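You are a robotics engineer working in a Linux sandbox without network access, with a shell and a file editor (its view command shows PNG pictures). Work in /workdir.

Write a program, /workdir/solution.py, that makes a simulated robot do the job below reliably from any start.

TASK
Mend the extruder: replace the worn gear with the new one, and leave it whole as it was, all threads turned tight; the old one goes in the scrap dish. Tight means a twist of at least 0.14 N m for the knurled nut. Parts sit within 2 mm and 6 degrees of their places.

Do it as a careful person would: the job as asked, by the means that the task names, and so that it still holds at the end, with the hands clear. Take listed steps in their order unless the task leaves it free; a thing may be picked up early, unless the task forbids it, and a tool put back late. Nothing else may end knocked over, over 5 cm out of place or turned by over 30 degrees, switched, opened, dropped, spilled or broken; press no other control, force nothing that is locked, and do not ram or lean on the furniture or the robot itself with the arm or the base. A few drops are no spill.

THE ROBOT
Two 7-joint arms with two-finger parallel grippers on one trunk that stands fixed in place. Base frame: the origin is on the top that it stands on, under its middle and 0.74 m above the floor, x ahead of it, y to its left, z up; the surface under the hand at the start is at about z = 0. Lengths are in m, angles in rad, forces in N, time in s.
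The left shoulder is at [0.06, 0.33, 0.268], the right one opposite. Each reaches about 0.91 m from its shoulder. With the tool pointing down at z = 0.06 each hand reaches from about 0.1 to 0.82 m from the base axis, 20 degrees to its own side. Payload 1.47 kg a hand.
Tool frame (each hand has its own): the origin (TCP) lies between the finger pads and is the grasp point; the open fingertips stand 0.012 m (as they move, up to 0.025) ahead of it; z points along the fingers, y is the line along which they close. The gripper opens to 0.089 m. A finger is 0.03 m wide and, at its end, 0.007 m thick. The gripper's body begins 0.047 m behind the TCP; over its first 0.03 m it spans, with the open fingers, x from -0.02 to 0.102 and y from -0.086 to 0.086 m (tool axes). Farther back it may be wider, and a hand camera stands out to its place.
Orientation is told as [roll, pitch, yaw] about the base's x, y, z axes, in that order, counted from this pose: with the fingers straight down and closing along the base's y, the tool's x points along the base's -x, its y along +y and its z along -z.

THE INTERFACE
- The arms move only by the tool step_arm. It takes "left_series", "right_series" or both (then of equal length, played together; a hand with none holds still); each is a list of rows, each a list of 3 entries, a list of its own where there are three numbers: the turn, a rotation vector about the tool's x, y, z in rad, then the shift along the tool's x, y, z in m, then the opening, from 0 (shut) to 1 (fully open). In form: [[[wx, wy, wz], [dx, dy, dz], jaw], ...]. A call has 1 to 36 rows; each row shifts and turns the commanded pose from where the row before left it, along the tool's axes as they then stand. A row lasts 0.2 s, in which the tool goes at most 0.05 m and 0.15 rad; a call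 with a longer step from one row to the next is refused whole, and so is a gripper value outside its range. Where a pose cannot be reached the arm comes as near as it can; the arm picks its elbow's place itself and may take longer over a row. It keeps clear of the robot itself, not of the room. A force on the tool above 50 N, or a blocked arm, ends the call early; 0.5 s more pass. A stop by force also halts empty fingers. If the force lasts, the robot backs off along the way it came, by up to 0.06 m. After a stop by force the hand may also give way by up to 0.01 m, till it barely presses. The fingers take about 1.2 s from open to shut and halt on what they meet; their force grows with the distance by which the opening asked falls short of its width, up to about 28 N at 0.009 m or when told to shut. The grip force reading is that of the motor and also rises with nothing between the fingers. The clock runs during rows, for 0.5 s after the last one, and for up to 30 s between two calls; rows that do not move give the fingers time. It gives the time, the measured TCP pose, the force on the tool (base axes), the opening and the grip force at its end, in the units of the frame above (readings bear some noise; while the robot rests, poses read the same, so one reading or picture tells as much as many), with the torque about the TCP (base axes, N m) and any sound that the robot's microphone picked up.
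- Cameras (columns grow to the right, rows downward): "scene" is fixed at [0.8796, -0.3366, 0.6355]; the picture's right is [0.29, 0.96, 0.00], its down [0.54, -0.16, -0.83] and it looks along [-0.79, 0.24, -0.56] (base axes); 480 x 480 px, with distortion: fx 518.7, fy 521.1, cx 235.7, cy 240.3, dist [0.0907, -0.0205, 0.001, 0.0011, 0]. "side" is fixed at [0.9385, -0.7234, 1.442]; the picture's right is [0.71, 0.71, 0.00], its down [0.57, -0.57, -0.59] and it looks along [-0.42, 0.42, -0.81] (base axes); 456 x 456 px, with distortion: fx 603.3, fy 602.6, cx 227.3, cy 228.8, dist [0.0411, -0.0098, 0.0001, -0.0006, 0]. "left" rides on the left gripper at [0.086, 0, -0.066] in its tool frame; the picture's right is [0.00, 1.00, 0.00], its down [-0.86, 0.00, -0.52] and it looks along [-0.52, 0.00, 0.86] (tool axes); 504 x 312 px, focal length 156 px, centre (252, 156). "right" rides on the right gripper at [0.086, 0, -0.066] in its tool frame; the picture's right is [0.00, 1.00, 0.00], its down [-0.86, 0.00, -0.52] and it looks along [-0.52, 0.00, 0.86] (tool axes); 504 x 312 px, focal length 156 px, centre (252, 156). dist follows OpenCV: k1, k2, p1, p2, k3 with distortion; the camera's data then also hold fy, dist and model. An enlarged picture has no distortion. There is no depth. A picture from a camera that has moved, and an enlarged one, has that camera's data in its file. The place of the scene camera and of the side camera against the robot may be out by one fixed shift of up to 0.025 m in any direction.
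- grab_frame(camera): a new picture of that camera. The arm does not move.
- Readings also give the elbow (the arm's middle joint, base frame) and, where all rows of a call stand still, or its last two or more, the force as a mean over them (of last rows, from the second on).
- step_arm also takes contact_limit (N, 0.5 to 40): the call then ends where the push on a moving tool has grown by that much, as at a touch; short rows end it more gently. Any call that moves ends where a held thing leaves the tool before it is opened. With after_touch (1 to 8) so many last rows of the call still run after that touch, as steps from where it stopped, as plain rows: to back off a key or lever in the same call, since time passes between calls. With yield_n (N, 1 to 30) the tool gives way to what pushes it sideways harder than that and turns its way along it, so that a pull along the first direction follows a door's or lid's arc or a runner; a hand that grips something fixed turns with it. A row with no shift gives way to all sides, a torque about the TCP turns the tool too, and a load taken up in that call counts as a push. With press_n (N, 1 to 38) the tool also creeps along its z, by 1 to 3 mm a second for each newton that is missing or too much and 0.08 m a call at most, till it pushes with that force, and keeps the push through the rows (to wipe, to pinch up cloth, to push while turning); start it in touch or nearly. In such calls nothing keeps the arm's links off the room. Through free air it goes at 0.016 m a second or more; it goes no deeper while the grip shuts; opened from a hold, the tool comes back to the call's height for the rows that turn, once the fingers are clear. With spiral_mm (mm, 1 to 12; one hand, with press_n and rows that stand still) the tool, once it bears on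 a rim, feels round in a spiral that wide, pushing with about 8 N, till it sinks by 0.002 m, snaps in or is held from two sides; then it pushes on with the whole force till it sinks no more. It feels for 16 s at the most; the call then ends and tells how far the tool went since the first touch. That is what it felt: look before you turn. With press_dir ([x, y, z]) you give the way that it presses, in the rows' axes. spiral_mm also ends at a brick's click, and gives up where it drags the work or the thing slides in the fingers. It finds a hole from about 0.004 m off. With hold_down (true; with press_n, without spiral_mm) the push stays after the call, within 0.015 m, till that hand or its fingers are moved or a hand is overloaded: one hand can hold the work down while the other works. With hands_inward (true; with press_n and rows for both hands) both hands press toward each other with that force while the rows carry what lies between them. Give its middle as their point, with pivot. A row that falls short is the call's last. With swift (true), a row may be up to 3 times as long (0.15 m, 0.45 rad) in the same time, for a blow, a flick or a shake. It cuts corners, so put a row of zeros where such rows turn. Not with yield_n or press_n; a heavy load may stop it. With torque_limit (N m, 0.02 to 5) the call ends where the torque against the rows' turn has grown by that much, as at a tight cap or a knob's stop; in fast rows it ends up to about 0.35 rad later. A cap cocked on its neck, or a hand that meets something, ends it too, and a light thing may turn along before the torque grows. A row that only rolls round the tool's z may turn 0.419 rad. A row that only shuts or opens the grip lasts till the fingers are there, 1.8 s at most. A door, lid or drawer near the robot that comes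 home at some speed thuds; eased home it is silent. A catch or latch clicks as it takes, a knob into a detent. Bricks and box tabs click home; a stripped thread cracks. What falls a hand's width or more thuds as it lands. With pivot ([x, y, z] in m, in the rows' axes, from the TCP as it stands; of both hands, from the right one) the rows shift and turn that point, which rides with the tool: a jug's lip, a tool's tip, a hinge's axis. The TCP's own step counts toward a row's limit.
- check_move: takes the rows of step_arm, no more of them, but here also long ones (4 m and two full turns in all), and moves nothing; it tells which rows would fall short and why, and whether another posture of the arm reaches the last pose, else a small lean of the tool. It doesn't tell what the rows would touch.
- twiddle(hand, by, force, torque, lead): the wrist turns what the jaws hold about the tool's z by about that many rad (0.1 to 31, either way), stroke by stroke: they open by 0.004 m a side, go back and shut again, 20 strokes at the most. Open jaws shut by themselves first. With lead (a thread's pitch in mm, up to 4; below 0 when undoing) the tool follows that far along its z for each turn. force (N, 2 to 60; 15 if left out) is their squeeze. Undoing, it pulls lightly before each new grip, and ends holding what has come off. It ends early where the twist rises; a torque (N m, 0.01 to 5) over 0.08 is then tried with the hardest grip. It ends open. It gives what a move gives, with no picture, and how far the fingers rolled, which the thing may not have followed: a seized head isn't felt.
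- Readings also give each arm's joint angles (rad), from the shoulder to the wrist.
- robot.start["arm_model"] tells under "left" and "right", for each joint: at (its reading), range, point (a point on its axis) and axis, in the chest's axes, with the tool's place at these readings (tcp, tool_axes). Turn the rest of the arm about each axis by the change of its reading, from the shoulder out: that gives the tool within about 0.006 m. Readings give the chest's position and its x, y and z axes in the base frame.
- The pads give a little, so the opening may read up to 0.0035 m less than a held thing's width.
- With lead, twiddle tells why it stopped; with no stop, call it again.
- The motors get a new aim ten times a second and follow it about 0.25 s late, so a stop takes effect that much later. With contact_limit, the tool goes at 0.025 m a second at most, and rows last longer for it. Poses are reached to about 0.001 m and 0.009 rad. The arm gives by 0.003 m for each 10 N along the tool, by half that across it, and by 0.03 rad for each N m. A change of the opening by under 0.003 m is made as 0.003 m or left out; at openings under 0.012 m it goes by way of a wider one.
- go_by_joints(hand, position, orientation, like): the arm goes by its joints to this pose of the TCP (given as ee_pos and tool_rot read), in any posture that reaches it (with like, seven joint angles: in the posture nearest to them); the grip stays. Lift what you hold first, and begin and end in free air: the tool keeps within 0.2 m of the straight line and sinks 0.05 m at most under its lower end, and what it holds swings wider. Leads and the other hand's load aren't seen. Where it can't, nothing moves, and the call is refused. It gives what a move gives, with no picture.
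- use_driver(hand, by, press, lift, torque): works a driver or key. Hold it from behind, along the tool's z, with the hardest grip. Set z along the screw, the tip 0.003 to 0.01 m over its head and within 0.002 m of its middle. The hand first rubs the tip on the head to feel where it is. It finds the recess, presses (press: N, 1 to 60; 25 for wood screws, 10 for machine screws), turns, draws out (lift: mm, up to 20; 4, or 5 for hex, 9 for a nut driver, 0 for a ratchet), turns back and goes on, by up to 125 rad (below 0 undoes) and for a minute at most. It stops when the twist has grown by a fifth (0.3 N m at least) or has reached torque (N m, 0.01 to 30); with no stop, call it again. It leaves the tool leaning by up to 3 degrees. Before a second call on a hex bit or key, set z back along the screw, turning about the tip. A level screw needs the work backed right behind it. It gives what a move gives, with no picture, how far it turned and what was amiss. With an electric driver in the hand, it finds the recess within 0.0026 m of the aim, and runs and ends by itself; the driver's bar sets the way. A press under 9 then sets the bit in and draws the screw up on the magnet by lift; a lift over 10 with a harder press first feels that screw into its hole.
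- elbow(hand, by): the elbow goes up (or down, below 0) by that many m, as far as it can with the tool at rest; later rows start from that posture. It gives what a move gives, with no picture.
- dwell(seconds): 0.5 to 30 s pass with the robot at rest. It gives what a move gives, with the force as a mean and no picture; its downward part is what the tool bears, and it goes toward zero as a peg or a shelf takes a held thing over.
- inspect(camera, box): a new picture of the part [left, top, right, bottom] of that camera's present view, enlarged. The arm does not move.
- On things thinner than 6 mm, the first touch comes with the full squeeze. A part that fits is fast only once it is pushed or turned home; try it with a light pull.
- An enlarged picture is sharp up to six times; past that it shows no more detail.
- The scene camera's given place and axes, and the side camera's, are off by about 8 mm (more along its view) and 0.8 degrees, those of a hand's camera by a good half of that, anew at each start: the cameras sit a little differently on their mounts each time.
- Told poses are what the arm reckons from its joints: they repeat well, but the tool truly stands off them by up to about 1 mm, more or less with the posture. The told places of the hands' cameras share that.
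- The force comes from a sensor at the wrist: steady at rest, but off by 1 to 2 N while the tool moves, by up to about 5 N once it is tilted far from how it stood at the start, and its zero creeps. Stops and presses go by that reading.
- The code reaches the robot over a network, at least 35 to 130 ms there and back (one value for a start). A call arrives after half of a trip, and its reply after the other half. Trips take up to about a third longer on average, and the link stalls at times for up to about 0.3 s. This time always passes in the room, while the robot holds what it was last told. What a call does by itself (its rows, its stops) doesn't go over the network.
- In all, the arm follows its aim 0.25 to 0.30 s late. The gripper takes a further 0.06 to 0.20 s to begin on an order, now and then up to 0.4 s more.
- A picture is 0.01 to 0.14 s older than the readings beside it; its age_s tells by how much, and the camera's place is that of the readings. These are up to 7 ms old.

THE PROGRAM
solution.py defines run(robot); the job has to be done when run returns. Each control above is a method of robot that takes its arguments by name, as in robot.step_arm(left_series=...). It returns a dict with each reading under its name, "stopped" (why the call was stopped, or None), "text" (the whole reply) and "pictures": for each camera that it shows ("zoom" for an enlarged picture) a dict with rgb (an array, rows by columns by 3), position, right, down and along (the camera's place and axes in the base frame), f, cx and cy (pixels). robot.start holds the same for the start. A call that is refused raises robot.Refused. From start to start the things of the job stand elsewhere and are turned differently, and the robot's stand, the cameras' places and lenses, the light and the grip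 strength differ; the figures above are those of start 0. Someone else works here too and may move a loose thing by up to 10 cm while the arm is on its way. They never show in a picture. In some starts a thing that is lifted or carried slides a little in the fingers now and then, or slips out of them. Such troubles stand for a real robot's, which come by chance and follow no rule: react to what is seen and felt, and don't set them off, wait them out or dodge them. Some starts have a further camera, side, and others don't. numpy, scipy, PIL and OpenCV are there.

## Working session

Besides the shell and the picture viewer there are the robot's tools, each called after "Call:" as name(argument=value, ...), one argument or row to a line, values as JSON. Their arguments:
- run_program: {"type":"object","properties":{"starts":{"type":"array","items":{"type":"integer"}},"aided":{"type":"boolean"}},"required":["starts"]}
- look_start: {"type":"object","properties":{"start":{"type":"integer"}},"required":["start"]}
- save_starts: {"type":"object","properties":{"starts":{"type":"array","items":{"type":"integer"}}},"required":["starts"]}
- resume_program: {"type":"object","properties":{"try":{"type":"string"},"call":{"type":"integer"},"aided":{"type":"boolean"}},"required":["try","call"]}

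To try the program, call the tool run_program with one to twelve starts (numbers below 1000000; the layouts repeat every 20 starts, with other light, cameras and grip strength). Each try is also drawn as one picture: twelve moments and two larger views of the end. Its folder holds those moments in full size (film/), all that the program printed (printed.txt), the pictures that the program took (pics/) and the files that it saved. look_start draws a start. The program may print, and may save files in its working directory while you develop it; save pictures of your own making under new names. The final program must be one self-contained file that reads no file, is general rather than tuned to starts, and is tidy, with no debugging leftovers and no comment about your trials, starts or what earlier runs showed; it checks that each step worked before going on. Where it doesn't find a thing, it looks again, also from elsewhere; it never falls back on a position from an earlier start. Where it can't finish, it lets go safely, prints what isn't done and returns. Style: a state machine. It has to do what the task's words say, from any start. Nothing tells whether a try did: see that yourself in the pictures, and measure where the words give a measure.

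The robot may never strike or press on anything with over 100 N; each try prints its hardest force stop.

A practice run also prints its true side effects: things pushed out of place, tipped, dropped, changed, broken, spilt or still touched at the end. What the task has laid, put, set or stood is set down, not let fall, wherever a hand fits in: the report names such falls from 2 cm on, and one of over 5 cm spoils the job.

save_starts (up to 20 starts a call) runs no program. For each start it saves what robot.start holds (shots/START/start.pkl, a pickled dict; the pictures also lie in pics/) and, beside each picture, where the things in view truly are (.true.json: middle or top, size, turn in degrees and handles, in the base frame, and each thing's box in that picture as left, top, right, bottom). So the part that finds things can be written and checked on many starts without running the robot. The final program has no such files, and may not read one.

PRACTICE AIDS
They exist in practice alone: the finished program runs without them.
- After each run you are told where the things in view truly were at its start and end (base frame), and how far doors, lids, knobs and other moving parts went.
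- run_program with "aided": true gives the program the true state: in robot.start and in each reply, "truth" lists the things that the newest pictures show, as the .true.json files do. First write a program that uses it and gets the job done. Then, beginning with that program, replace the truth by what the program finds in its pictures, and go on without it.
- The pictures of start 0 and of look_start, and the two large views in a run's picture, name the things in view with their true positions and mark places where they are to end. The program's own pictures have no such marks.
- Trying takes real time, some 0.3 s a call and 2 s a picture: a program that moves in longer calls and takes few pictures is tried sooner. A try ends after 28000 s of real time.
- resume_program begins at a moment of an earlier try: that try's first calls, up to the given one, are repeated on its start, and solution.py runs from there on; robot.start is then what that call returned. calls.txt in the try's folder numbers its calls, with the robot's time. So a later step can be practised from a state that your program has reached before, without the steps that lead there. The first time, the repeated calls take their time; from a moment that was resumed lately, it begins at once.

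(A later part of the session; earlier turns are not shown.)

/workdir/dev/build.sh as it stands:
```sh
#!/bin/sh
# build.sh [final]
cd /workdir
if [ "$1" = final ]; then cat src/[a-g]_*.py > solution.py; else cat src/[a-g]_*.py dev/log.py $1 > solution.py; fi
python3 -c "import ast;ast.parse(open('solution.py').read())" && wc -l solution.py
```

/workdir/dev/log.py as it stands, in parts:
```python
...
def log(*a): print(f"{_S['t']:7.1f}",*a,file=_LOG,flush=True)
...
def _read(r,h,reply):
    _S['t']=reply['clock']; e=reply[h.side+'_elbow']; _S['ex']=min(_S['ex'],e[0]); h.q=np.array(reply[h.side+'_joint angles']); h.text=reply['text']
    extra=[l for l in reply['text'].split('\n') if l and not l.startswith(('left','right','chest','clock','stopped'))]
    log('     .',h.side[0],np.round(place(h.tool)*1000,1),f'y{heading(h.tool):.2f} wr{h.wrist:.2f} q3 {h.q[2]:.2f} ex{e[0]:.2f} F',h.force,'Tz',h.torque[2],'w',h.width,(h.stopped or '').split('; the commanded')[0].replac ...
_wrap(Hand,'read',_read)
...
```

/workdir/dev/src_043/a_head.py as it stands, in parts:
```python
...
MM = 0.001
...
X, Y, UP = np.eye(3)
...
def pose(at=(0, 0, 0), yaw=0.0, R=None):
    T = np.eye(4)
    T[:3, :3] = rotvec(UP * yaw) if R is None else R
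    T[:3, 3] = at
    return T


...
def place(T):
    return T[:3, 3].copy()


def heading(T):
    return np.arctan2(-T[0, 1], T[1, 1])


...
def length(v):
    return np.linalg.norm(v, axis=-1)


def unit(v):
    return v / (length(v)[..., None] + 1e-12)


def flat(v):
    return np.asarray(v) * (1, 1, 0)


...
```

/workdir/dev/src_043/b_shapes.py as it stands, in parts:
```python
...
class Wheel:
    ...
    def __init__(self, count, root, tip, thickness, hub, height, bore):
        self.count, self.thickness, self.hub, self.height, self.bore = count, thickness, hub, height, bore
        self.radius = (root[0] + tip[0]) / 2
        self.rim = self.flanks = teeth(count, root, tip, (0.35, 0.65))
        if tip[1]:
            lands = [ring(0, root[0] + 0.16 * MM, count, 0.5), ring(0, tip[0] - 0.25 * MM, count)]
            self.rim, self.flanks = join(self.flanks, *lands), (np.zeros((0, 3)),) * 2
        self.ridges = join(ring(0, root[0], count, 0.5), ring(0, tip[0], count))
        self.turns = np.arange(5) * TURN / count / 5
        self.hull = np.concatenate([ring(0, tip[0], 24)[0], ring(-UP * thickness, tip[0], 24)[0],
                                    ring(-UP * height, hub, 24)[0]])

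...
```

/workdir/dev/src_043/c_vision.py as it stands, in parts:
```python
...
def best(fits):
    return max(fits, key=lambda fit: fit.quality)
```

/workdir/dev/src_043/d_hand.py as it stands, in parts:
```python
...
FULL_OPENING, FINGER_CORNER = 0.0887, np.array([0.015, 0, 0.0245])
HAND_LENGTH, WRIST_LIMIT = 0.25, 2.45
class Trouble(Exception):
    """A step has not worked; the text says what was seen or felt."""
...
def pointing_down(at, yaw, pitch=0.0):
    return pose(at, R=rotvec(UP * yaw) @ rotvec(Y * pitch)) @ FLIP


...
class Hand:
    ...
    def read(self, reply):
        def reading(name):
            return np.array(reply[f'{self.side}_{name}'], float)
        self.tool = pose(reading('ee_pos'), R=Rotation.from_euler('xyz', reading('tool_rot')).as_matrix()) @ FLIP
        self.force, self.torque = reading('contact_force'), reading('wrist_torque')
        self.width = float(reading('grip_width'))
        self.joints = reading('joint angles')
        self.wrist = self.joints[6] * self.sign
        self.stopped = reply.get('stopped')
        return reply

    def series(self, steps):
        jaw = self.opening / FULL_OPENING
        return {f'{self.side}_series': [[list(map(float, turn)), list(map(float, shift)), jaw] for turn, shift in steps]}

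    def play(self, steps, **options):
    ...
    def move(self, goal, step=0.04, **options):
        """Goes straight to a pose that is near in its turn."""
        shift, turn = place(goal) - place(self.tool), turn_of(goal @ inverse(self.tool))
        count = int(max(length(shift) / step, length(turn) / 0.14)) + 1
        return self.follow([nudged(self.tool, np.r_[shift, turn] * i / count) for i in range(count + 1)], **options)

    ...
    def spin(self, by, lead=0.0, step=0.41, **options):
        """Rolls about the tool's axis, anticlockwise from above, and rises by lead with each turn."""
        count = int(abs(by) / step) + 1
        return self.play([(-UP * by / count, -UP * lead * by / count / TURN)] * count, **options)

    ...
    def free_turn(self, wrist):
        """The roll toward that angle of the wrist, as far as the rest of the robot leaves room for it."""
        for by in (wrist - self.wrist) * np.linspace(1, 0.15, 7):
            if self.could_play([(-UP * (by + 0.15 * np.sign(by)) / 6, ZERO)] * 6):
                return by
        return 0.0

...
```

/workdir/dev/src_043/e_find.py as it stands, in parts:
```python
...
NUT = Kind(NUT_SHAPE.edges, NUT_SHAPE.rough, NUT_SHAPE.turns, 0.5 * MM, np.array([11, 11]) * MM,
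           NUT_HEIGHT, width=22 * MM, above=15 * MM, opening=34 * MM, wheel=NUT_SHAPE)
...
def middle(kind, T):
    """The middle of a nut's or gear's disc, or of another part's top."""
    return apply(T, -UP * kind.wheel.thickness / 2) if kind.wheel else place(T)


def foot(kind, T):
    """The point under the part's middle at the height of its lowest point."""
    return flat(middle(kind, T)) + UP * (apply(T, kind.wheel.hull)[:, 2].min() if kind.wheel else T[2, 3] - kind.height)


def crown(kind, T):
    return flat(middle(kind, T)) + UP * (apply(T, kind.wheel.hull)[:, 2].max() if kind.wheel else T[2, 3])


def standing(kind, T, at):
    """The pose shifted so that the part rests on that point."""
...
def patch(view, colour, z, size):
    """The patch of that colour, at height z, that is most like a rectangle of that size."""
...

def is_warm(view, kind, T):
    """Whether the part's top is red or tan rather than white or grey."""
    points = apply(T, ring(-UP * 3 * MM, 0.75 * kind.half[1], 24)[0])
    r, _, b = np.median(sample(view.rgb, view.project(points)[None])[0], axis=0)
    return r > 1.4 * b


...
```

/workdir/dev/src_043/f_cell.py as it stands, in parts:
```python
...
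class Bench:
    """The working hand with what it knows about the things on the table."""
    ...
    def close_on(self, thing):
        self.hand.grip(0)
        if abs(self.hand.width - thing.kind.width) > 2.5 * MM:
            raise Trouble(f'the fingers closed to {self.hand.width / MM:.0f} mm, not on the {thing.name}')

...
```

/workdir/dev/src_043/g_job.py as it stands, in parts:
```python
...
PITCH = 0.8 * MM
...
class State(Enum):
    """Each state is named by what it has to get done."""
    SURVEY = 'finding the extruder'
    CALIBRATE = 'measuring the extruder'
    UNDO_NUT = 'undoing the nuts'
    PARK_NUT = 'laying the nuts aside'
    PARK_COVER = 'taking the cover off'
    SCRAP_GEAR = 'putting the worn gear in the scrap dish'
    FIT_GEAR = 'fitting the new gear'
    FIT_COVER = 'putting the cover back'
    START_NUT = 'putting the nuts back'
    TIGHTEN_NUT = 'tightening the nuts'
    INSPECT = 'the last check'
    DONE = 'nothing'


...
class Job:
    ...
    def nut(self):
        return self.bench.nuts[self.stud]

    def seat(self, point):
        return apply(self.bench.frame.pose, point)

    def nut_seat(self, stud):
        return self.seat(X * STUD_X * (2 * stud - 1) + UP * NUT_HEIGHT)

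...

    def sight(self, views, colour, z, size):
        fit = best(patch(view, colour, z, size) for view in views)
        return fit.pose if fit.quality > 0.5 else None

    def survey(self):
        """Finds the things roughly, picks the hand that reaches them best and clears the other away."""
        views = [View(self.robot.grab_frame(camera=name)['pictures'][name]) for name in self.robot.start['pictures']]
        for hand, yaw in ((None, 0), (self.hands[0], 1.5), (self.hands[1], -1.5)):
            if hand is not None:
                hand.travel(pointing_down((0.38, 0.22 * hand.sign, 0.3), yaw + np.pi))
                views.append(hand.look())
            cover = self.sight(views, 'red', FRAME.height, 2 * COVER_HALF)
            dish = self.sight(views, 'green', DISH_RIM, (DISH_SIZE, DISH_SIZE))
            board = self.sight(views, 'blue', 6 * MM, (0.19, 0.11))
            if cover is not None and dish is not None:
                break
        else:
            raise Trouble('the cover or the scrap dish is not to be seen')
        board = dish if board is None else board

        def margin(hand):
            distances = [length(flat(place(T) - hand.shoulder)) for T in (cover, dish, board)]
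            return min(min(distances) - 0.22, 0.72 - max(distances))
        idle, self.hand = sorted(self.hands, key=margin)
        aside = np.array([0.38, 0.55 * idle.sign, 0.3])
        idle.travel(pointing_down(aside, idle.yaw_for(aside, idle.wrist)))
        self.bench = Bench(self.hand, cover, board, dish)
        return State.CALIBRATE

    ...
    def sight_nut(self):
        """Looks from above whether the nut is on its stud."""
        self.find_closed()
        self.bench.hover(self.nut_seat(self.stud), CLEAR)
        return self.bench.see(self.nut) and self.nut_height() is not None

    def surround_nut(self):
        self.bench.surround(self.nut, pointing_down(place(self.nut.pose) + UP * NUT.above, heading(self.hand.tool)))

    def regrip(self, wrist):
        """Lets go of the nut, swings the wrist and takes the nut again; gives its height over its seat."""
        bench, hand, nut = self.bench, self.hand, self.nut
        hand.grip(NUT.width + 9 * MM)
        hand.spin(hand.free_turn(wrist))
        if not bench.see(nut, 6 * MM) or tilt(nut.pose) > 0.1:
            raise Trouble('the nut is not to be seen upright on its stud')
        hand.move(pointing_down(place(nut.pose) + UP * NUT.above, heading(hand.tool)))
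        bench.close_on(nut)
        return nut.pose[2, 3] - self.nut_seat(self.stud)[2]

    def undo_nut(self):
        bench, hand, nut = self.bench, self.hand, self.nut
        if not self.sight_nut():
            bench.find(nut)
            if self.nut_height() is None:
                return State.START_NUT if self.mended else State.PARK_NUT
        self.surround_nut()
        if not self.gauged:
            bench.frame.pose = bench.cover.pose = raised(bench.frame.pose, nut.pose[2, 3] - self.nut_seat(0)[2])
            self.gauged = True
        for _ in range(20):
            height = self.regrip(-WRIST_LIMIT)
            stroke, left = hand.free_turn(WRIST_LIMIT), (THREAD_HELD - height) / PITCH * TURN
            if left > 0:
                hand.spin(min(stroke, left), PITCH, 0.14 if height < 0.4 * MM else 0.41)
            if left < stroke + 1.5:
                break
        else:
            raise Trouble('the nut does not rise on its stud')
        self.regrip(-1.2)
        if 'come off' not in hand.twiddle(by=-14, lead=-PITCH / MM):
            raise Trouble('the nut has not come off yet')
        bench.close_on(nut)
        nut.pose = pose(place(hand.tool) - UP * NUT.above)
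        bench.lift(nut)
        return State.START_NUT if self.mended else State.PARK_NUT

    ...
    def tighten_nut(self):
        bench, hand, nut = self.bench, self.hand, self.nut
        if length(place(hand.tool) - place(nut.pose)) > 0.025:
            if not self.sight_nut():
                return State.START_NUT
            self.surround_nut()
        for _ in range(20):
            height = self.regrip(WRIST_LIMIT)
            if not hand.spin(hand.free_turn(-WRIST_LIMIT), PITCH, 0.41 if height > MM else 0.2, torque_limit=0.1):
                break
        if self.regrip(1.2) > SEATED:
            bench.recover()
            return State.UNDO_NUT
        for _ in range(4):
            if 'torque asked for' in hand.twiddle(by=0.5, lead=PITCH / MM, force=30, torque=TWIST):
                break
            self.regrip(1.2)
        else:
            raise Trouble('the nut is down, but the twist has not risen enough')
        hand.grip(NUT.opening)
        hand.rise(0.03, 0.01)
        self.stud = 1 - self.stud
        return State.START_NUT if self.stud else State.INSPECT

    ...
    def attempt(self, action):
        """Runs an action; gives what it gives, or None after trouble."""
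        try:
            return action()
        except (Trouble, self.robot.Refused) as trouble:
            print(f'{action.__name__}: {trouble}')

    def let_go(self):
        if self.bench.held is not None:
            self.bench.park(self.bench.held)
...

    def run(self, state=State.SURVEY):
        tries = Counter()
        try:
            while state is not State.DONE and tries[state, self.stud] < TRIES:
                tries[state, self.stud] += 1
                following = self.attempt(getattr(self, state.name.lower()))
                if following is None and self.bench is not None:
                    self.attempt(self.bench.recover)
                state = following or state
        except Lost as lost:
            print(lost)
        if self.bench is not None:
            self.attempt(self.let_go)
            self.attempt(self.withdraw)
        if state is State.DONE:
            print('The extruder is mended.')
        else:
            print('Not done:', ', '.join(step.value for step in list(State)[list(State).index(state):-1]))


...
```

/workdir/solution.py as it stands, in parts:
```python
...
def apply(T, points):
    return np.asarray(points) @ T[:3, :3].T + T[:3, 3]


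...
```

```bash
cd /workdir && python3 - <<'E'
import re
p='src/g_job.py'; s=open(p).read()
s=s.replace('''    def undo_nut(self):
        bench, hand, nut''','''    def pace(self, height):
        """The turn for each row of a stroke: slow near the seat, and once the extruder has begun to creep along."""
        crept = length(flat(place(self.nut.pose) - self.nut_seat(self.stud))) > 3 * MM
        return 0.14 if crept or height < 0.7 * MM else 0.41

    def undo_nut(self):
        bench, hand, nut''')
s=s.replace("PITCH, 0.14 if height < 0.4 * MM else 0.41)","PITCH, self.pace(height))")
s=s.replace("PITCH, 0.41 if height > MM else 0.2, torque_limit=0.1)","PITCH, self.pace(height), torque_limit=0.1)")
open(p,'w').write(s)
E
dev/build.sh
```

```text
1671 solution.py
```

Call:
run_program(
  starts=[38],
)

```text
start 38: the program ran to its end; ended at 728 s after 542 calls; force stops 0; side effects: none; picture: runs/044_start38/film.png
truly, at the start (base frame, m): extruder middle [0.349, -0.217, 0.045], turned 86.0 degrees; new gear middle [0.324, -0.033, 0.015], turned -85.0 degrees; extruder cover middle [0.349, -0.213, 0.08], turned 86.0 degrees; knurled nut middle [0.346, -0.25, 0.09], turned 86.0 degrees; knurled nut middle [0.352, -0.176, 0.09], turned 86.0 degrees; worn gear middle [0.35, -0.207, 0.067], turned 86.0 degrees; scrap dish top [0.258, 0.046, 0.01], turned -38.0 degrees; scrap dish middle [0.258, 0.046, 0.017], turned 142.0 degrees; parts board middle [0.23, -0.007, 0.009], turned 97.0 degrees
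truly, at the end (base frame, m): extruder middle [0.346, -0.214, 0.045], turned 85.0 degrees; new gear middle [0.347, -0.205, 0.067], turned -120.0 degrees; extruder cover middle [0.347, -0.21, 0.08], turned 84.0 degrees; knurled nut middle [0.344, -0.247, 0.09], turned -51.0 degrees; knurled nut middle [0.35, -0.174, 0.09], turned -12.0 degrees; worn gear middle [0.258, 0.047, 0.019], turned 92.0 degrees; scrap dish top [0.259, 0.046, 0.01], turned -38.0 degrees; scrap dish middle [0.259, 0.046, 0.017], turned 142.0 degrees; parts board middle [0.23, -0.007, 0.009], turned 97.0 degrees
The extruder is mended.
```

```bash
cd /workdir && python3 dev/drift.py '044*'; grep -E "calibrated" runs/04[34]_start38/log.txt; dev/lg 044_start38 160 300 150 | grep -E "accept|STATE|wr2" | head -50
```

```text
044_start38 reach 311 end   3.4 mm   -1.3 deg | u12:2.7 u10:0.2 t8:1.1 t9:2.2
runs/043_start38/log.txt:   28.6    calibrated [ 6.89 -1.72 -9.27] [-0.027  -0.0193  0.0119] [ 348.37 -213.58   82.07] yaw 84.7 tilt [ 0.3 -0. ] misfit 0.95
runs/044_start38/log.txt:   28.5    calibrated [ 4.53  0.35 -9.57] [-0.0172 -0.006  -0.0015] [ 348.36 -213.25   82.52] yaw 85.7 tilt [0.1 0.2] misfit 1.06
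 171.6 accept nut v32 True q0.98 [395.22 -69.89 11.72] yaw -87.3 tilt [ 0.3 -0.1]
 171.6 STATE undo_nut 1 min elbow x 0.0309
 175.5 accept cover v33 True q0.86 [ 347.36 -214.1 82.86] yaw 84.4 tilt [-1. -0.2]
 176.4 accept nut v34 True q0.96 [ 351.43 -177.16 96.55] yaw 9.5 tilt [ 0.4 -0.2]
 180.8 accept nut v35 True q0.96 [ 351.09 -177.33 95.95] yaw 9.4 tilt [ 0.1 -0.1]
 185.0 accept nut v36 True q0.94 [ 350. -176.47 95.62] yaw 9.4 tilt [0.1 0.1]
 194.8 . l [ 351.1 -176.5 111.4] y-1.97 wr2.11 q3 -0.27 ex0.13 F [-0.9 -2.2 2.6] Tz -0.01 w 0.0211 
 196.0 . l [ 351.4 -175.8 110.5] y-1.97 wr2.11 q3 -0.27 ex0.13 F [-0.1 0.1 -0.1] Tz -0.01 w 0.0304 
 199.0 accept nut v37 True q0.93 [ 350.69 -176.33 97.26] yaw 9.0 tilt [0.1 0.2]
 204.4 . l [ 351.1 -176.4 112.4] y-1.95 wr2.13 q3 -0.29 ex0.13 F [-1.3 -2.2 0. ] Tz -0.02 w 0.0218 
 205.6 . l [ 351.5 -175.3 112.3] y-1.95 wr2.13 q3 -0.29 ex0.13 F [0. 0.3 0. ] Tz 0.0 w 0.0307 
 208.8 accept nut v38 True q0.90 [ 350.37 -176.43 96.9 ] yaw 16.6 tilt [0.1 0.1]
 214.1 . l [ 351.2 -176.3 113.4] y-1.94 wr2.15 q3 -0.26 ex0.13 F [-1.2 -2.3 1.9] Tz -0.04 w 0.0221 
 215.1 . l [ 351.4 -175.3 112.2] y-1.95 wr2.14 q3 -0.26 ex0.13 F [-0.1 0.1 -0.1] Tz 0.0 w 0.0307 
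 218.1 accept nut v39 True q0.91 [ 349.49 -176.86 97.49] yaw 24.7 tilt [0.1 0.2]
 223.2 . l [ 351.5 -175.6 113.9] y-1.95 wr2.15 q3 -0.26 ex0.13 F [1.9 1. 2.5] Tz 0.0 w 0.0221 
 224.2 . l [ 350.2 -176.3 112.7] y-1.96 wr2.14 q3 -0.26 ex0.13 F [ 0.1 0. -0.1] Tz 0.0 w 0.0307 
 227.4 accept nut v40 True q0.90 [ 350.86 -176.22 98.79] yaw 32.6 tilt [-0.1 0.2]
 232.7 . l [ 351.3 -175.8 113.6] y-1.95 wr2.14 q3 -0.26 ex0.13 F [-0.4 0.1 0.3] Tz -0.03 w 0.0211 
 233.9 . l [ 351.3 -175.7 113.5] y-1.95 wr2.15 q3 -0.26 ex0.13 F [-0.1 0.1 -0.1] Tz -0.01 w 0.0304 
 236.9 accept nut v41 True q0.90 [ 350.36 -176.42 98.68] yaw 40.5 tilt [0.2 0.2]
 242.3 . l [ 351.3 -176.2 115. ] y-1.95 wr2.14 q3 -0.26 ex0.13 F [-0.2 0.3 0.2] Tz 0.03 w 0.0218 
 243.5 . l [ 351.3 -176.2 115. ] y-1.95 wr2.14 q3 -0.26 ex0.13 F [ 0. 0.2 -0.1] Tz 0.0 w 0.0304 
 246.6 accept nut v42 True q0.92 [ 351.02 -176.09 99.3 ] yaw 49.0 tilt [0.1 0.1]
 251.8 . l [ 351.3 -176. 114.3] y-1.95 wr2.14 q3 -0.26 ex0.13 F [-0.6 -3. 0. ] Tz -0.02 w 0.0221 
 253.0 . l [ 351.7 -175.3 113.8] y-1.95 wr2.14 q3 -0.26 ex0.13 F [0. 0.2 0. ] Tz 0.0 w 0.0307 
 255.4 accept nut v43 True q0.94 [ 351.27 -177.12 100.41] yaw 57.1 tilt [-0. -0.2]
 269.9 STATE park_nut 1 min elbow x 0.0309
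 288.9 accept nut v46 True q0.99 [ 270.13 -114.89 11.13] yaw 66.5 tilt [-0.3 -0. ]
 288.9 STATE park_cover 0 min elbow x 0.0309
 292.7 accept cover v47 True q0.90 [ 347.47 -213.78 82.51] yaw 84.6 tilt [ 0.4 -0.2]
 298.1 accept cover v48 True q0.92 [ 346.97 -213.48 82.32] yaw 84.2 tilt [-0.2 -0.3]
```

```bash
cd /workdir && grep -nE " 16[0-9]\.[0-9]" runs/043_start38/calls.txt | cut -c1-140 | head; python3 - <<'E'
import pickle,numpy as np
d=pickle.load(open('runs/043_start38/v/0032.pkl','rb')); print(repr(d['mount'].round(6).tolist()))
E
head -3 runs/043_start38/calls.txt | cut -c1-200; ls dev
```

```text
122:122 160.3 s step_arm
123:123 161.5 s step_arm
124:124 163.1 s step_arm
125:125 163.2 s inspect
126:126 164.4 s step_arm
127:127 167.2 s step_arm
128:128 167.2 s inspect
129:129 168.3 s step_arm
130:130 168.3 s inspect
131:131 169.2 s step_arm
[[0.999743, -0.011672, -0.019418, 0.006894], [0.012192, 0.999565, 0.026847, -0.001719], [0.019096, -0.027077, 0.999451, -0.00927], [0.0, 0.0, 0.0, 1.0]]
1 0.1 s grab_frame
2 0.1 s grab_frame
3 0.2 s grab_frame
base.py
build.sh
cal0.pkl
dbg.py
dishdrift.py
drift.py
e1.py
e10.py
e11.py
e2.py
e3.py
e4.py
e5.py
e6.py
e7.py
e8.py
e9.py
kin.py
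lg
lib.py
log.py
m.png
m2.png
mont.py
scenes.png
src_043
src_before_flip
src_before_reach
sum.py
t1.py
t10.py
t11.py
t12.py
t13.py
t14.py
t15.py
t16.py
t17.py
t18.py
t2.py
t3.py
t4.py
t5.py
t6.py
t7.py
t8.py
t9.py
truth.py
vis.py
walls.pkl
x_a.py
x_d.py
x_drop.py
x_el.py
x_flip.py
x_look.py
x_res.py
x_tw.py
```

```bash
cd /workdir && cat > dev/x_creep.py <<'E'
def run(robot):
    job=Job(robot); hand=job.hand=job.hands[0]
    hand.mount=np.array([[0.999743, -0.011672, -0.019418, 0.006894], [0.012192, 0.999565, 0.026847, -0.001719], [0.019096, -0.027077, 0.999451, -0.00927], [0.0, 0.0, 0.0, 1.0]])
    T=pose(np.array([346.81,-212.14,82.23])*MM,np.radians(83.2))
    bench=job.bench=Bench(hand,T,T,None); bench.cover.pose=T; bench.table=-.0016
    job.stud=1; job.gauged=True
    bench.nuts[1].pose=pose(job.nut_seat(1)); bench.nuts[0].pose=pose((.395,-.07,.011))
    job.sight_nut(); job.surround_nut()
    for sign,step in [(1,.41)]*3+[(1,.14)]*3+[(-1,.41)]*2+[(-1,.14)]*2:
        h=job.regrip(-sign*WRIST_LIMIT)
        print(np.round(place(job.nut.pose)*1000,1),'next',sign,step)
        hand.spin(hand.free_turn(sign*WRIST_LIMIT),PITCH,step)
        print('     ',np.round(place(hand.tool)*1000,1),hand.force)
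    job.regrip(WRIST_LIMIT); print(np.round(place(job.nut.pose)*1000,1))
E
dev/build.sh dev/x_creep.py
```

```text
1685 solution.py
```

Call:
resume_program(
  try="043_start38",
  call=124,
)

```text
start 38: the program ran to its end; ended at 296 s after 99 calls; force stops 0; side effects: cover nut is still touched; picture: runs/045_start38/film.png
truly, at the start (base frame, m): extruder middle [0.349, -0.217, 0.045], turned 86.0 degrees; new gear middle [0.324, -0.033, 0.015], turned -85.0 degrees; extruder cover middle [0.349, -0.213, 0.08], turned 86.0 degrees; knurled nut middle [0.346, -0.25, 0.09], turned 86.0 degrees; knurled nut middle [0.352, -0.176, 0.09], turned 86.0 degrees; worn gear middle [0.35, -0.207, 0.067], turned 86.0 degrees; scrap dish top [0.258, 0.046, 0.01], turned -38.0 degrees; scrap dish middle [0.258, 0.046, 0.017], turned 142.0 degrees; parts board middle [0.23, -0.007, 0.009], turned 97.0 degrees
truly, at the end (base frame, m): extruder middle [0.351, -0.203, 0.045], turned 94.0 degrees; new gear middle [0.324, -0.033, 0.015], turned -85.0 degrees; extruder cover middle [0.351, -0.199, 0.08], turned 94.0 degrees; knurled nut middle [0.395, -0.069, 0.007], turned -77.0 degrees; knurled nut middle [0.348, -0.162, 0.092], turned -119.0 degrees; worn gear middle [0.35, -0.193, 0.067], turned 94.0 degrees; scrap dish top [0.258, 0.046, 0.01], turned -38.0 degrees; parts board middle [0.23, -0.007, 0.009], turned 97.0 degrees; scrap dish middle [0.258, 0.046, 0.017], turned 142.0 degrees
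[ 349.9 -173.1   95.2] next 1 0.41
      [ 351.5 -169.7  110.8] [0.1 4.2 1.6]
[ 349.4 -170.8   95.5] next 1 0.41
      [ 350.7 -169.1  110.9] [0.9 3.4 0.5]
[ 348.9 -170.1   97. ] next 1 0.41
      [ 350.1 -169.   112.3] [ 2.8 -1.8  1.5]
[ 348.1 -169.9   98. ] next 1 0.14
      [ 348.8 -166.8  113.2] [-1.3  6.5  3.7]
[ 346.8 -167.2   97.8] next 1 0.14
      [ 348.2 -165.   113. ] [1.  4.  1.7]
[ 346.3 -165.7   98.4] next 1 0.14
      [ 348.  -164.2  114.4] [1.8 3.3 3.3]
[ 347.8 -164.3   99.3] next -1 0.41
      [ 345.3 -163.5  113.5] [-2.5  1.8  0.4]
[ 346.7 -163.8   98.9] next -1 0.41
      [ 346.6 -162.9  112.6] [ 0.4 -0.6 -0.2]
[ 347.7 -162.4   98.1] next -1 0.14
      [ 346.6 -162.6  112.6] [-2.9 -1.3  0.3]
[ 348.2 -162.2   97.6] next -1 0.14
      [ 346.6 -161.2  112.1] [-3.3  0.6  0.5]
[ 349.1 -160.7   96.9]
```

```bash
cd /workdir && cp dev/src_043/g_job.py src/g_job.py && python3 - <<'E'
p='src/g_job.py'; s=open(p).read()
s=s.replace('''    def regrip(self, wrist):
        """Lets go of the nut, swings the wrist and takes the nut again; gives its height over its seat."""
''','''    def regrip(self, wrist, steer=0.0):
        """Lets go of the nut, swings the wrist and takes the nut again; gives its height over its seat.

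        Strokes can walk the extruder along; a grip up to steer off the middle leads it back.
        """
''')
s=s.replace('''        hand.move(pointing_down(place(nut.pose) + UP * NUT.above, heading(hand.tool)))
        bench.close_on(nut)
        return nut.pose[2, 3] - self.nut_seat(self.stud)[2]
''','''        off = place(nut.pose) - self.nut_seat(self.stud)
        back = -unit(flat(off)) * np.clip(length(flat(off)) - 2 * MM, 0, steer)
        hand.move(pointing_down(place(nut.pose) + back + UP * NUT.above, heading(hand.tool)))
        bench.close_on(nut)
        return off[2]
''')
s=s.replace("self.regrip(-WRIST_LIMIT)","self.regrip(-WRIST_LIMIT, steer=2.5 * MM)").replace("self.regrip(WRIST_LIMIT)","self.regrip(WRIST_LIMIT, steer=2.5 * MM)")
open(p,'w').write(s)
p='dev/x_creep.py'; s=open(p).read()
s=s.replace("[(1,.41)]*3+[(1,.14)]*3+[(-1,.41)]*2+[(-1,.14)]*2","[(1,.41)]*6+[(-1,.41)]*6").replace("job.regrip(-sign*WRIST_LIMIT)","job.regrip(-sign*WRIST_LIMIT,2.5*MM)")
s=s.replace("job.surround_nut()","job.surround_nut(); print(job.nut_seat(1)*1000)")
open(p,'w').write(s)
E
dev/build.sh dev/x_creep.py
```

```text
1685 solution.py
```

Call:
resume_program(
  try="043_start38",
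  call=124,
)

```text
start 38: the program ran to its end; ended at 290 s after 115 calls; force stops 0; side effects: cover nut is still touched; picture: runs/046_start38/film.png
truly, at the start (base frame, m): extruder middle [0.349, -0.217, 0.045], turned 86.0 degrees; new gear middle [0.324, -0.033, 0.015], turned -85.0 degrees; extruder cover middle [0.349, -0.213, 0.08], turned 86.0 degrees; knurled nut middle [0.346, -0.25, 0.09], turned 86.0 degrees; knurled nut middle [0.352, -0.176, 0.09], turned 86.0 degrees; worn gear middle [0.35, -0.207, 0.067], turned 86.0 degrees; scrap dish top [0.258, 0.046, 0.01], turned -38.0 degrees; scrap dish middle [0.258, 0.046, 0.017], turned 142.0 degrees; parts board middle [0.23, -0.007, 0.009], turned 97.0 degrees
truly, at the end (base frame, m): extruder middle [0.348, -0.212, 0.045], turned 83.0 degrees; new gear middle [0.324, -0.033, 0.015], turned -85.0 degrees; extruder cover middle [0.348, -0.208, 0.08], turned 83.0 degrees; knurled nut middle [0.395, -0.069, 0.007], turned -77.0 degrees; knurled nut middle [0.353, -0.171, 0.09], turned 73.0 degrees; worn gear middle [0.349, -0.202, 0.067], turned 83.0 degrees; scrap dish top [0.258, 0.046, 0.01], turned -38.0 degrees; parts board middle [0.23, -0.007, 0.009], turned 97.0 degrees; scrap dish middle [0.258, 0.046, 0.017], turned 142.0 degrees
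[ 351.4459 -175.0498   95.23  ]
[ 349.9 -173.3   95.7] next 1 0.41
      [ 351.  -173.3  111.8] [-0.4 -0.1  0.5]
[ 349.9 -172.8   95.5] next 1 0.41
      [ 350.9 -173.1  110.8] [ 0.1 -1.3 -0.1]
[ 350.  -173.1   97. ] next 1 0.41
      [ 350.8 -173.1  112.4] [-0.1 -0.1  0.5]
[ 349.6 -173.1   97.4] next 1 0.41
      [ 351.  -172.8  113.7] [-0.4 -0.1  3.3]
[ 349.2 -173.2   98. ] next 1 0.41
      [ 351.1 -173.   113.9] [-0.4 -0.9  2.6]
[ 349.3 -172.6   98.4] next 1 0.41
      [ 350.7 -172.9  114.6] [ 2.5 -1.1  2.1]
[ 351.3 -172.1   99.1] next -1 0.41
      [ 349.9 -172.9  113.1] [-3.8  1.4  2. ]
[ 351.4 -172.4   98.4] next -1 0.41
      [ 351.8 -171.8  113. ] [-2.4  0.6 -0.1]
[ 354.  -171.4   98. ] next -1 0.41
      [ 353.5 -172.2  113.1] [ 1.5  2.7 -0.1]
[ 354.  -171.4   97.2] next -1 0.41
      [ 354.2 -172.   111.5] [ 1.8  2.2 -0.2]
[ 354.7 -170.6   96.8] next -1 0.41
      [ 354.8 -171.7  111.3] [1.6 1.7 0.1]
[ 354.1 -171.    96.1] next -1 0.41
      [ 354.2 -171.5  110.8] [ 1.6  1.9 -0.2]
[ 353.6 -170.4   95.7]
```

```bash
cd /workdir && python3 - <<'E'
p='src/d_hand.py'; s=open(p).read()
s=s.replace('''        jaw = self.opening / FULL_OPENING
        return {f'{self.side}_series': [[list(map(float, turn)), list(map(float, shift)), jaw] for turn, shift in steps]}
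''','''        rows = [[turn.tolist(), shift.tolist(), self.opening / FULL_OPENING] for turn, shift in steps]
        return {f'{self.side}_series': rows}
''')
open(p,'w').write(s)
p='src/e_find.py'; s=open(p).read()
s=s.replace('''    return flat(middle(kind, T)) + UP * (apply(T, kind.wheel.hull)[:, 2].min() if kind.wheel else T[2, 3] - kind.height)
''','''    lowest = apply(T, kind.wheel.hull)[:, 2].min() if kind.wheel else T[2, 3] - kind.height
    return flat(middle(kind, T)) + UP * lowest
''')
s=s.replace('''def crown(kind, T):
    return flat(middle(kind, T)) + UP * (apply(T, kind.wheel.hull)[:, 2].max() if kind.wheel else T[2, 3])
''','''def crown(kind, T):
    """The point over the part's middle at the height of its highest point."""
    highest = apply(T, kind.wheel.hull)[:, 2].max() if kind.wheel else T[2, 3]
    return flat(middle(kind, T)) + UP * highest
''')
open(p,'w').write(s)
p='src/g_job.py'; s=open(p).read()
s=s.replace('''            print(f'{action.__name__}: {trouble}')
''','''            print(f'{action.__name__}: {trouble}')
        except (ArithmeticError, ValueError, cv2.error) as error:
            print(f'{action.__name__}: the pictures could not be evaluated ({error})')
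''')
s=s.replace('''    def run(self, state=State.SURVEY):
        tries = Counter()
''','''    def run(self):
        state, tries = State.SURVEY, Counter()
''')
open(p,'w').write(s)
E
dev/build.sh final; awk 'length>120{print FILENAME": "FNR": "length}' src/*.py; cat > dev/unused.py <<'E'
import ast,collections,re
src=open('solution.py').read(); t=ast.parse(src)
words=collections.Counter(re.findall(r'\w+',src))
for n in ast.walk(t):
    if isinstance(n,(ast.FunctionDef,ast.ClassDef)) and words[n.name]<2: print('def',n.name)
    if isinstance(n,ast.Name) and isinstance(n.ctx,ast.Store) and words[n.id]<2: print('name',n.id)
    if isinstance(n,ast.alias) and words[(n.asname or n.name)]<2: print('import',n.name)
loads={n.attr for n in ast.walk(t) if isinstance(n,ast.Attribute) and isinstance(n.ctx,ast.Load)}
for n in ast.walk(t):
    if isinstance(n,ast.Attribute) and isinstance(n.ctx,ast.Store) and n.attr not in loads: print('attr',n.attr,n.lineno)
for f in ast.walk(t):
    if isinstance(f,ast.FunctionDef):
        l={n.id for n in ast.walk(f) if isinstance(n,ast.Name) and isinstance(n.ctx,ast.Load)}
        for n in ast.walk(f):
            if isinstance(n,ast.Name) and isinstance(n.ctx,ast.Store) and n.id not in l and n.id!='_': print('local',f.name,n.id)
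        for a in f.args.args:
            if a.arg not in l: print('arg',f.name,a.arg)
E
python3 dev/unused.py; grep -n "\.run(" dev/x_*.py dev/log.py | head
```

```text
1606 solution.py
def survey
def undo_nut
def park_nut
def start_nut
def tighten_nut
def park_cover
def scrap_gear
def fit_gear
def fit_cover
attr count 155
attr torque 418
arg sight self
```

```bash
cd /workdir && python3 - <<'E'
p='src/d_hand.py'; s=open(p).read()
s=s.replace("self.force, self.torque = reading('contact_force'), reading('wrist_torque')","self.force = reading('contact_force')")
open(p,'w').write(s)
p='src/b_shapes.py'; s=open(p).read()
s=s.replace("self.count, self.thickness, self.hub, self.height, self.bore = count, thickness, hub, height, bore","self.thickness, self.hub, self.height, self.bore = thickness, hub, height, bore")
open(p,'w').write(s)
p='dev/log.py'; s=open(p).read()
s=s.replace("h.torque[2]","reply[h.side+'_wrist_torque'][2]")
open(p,'w').write(s)
p='src/g_job.py'; s=open(p).read()
s=s.replace('''    def sight(self, views, colour, z, size):
        fit = best(patch(view, colour, z, size) for view in views)
        return fit.pose if fit.quality > 0.5 else None

''','')
s=s.replace("self.sight(views","sight(views")
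s=s.replace('''    """Each state is named by what it has to get done."""''','''    """Each state is run by the Job method of its name, which gives the next state or raises Trouble."""''')
open(p,'w').write(s)
p='src/e_find.py'; s=open(p).read()
s=s.replace('''def is_warm(view''','''def sight(views, colour, z, size):
    """The rough pose of a coloured thing from the view that shows it best, or None."""
    fit = best(patch(view, colour, z, size) for view in views)
    return fit.pose if fit.quality > 0.5 else None


def is_warm(view''')
open(p,'w').write(s)
E
dev/build.sh final; python3 dev/unused.py | grep -v '^def'; dev/build.sh
```

```text
1608 solution.py
1678 solution.py
```

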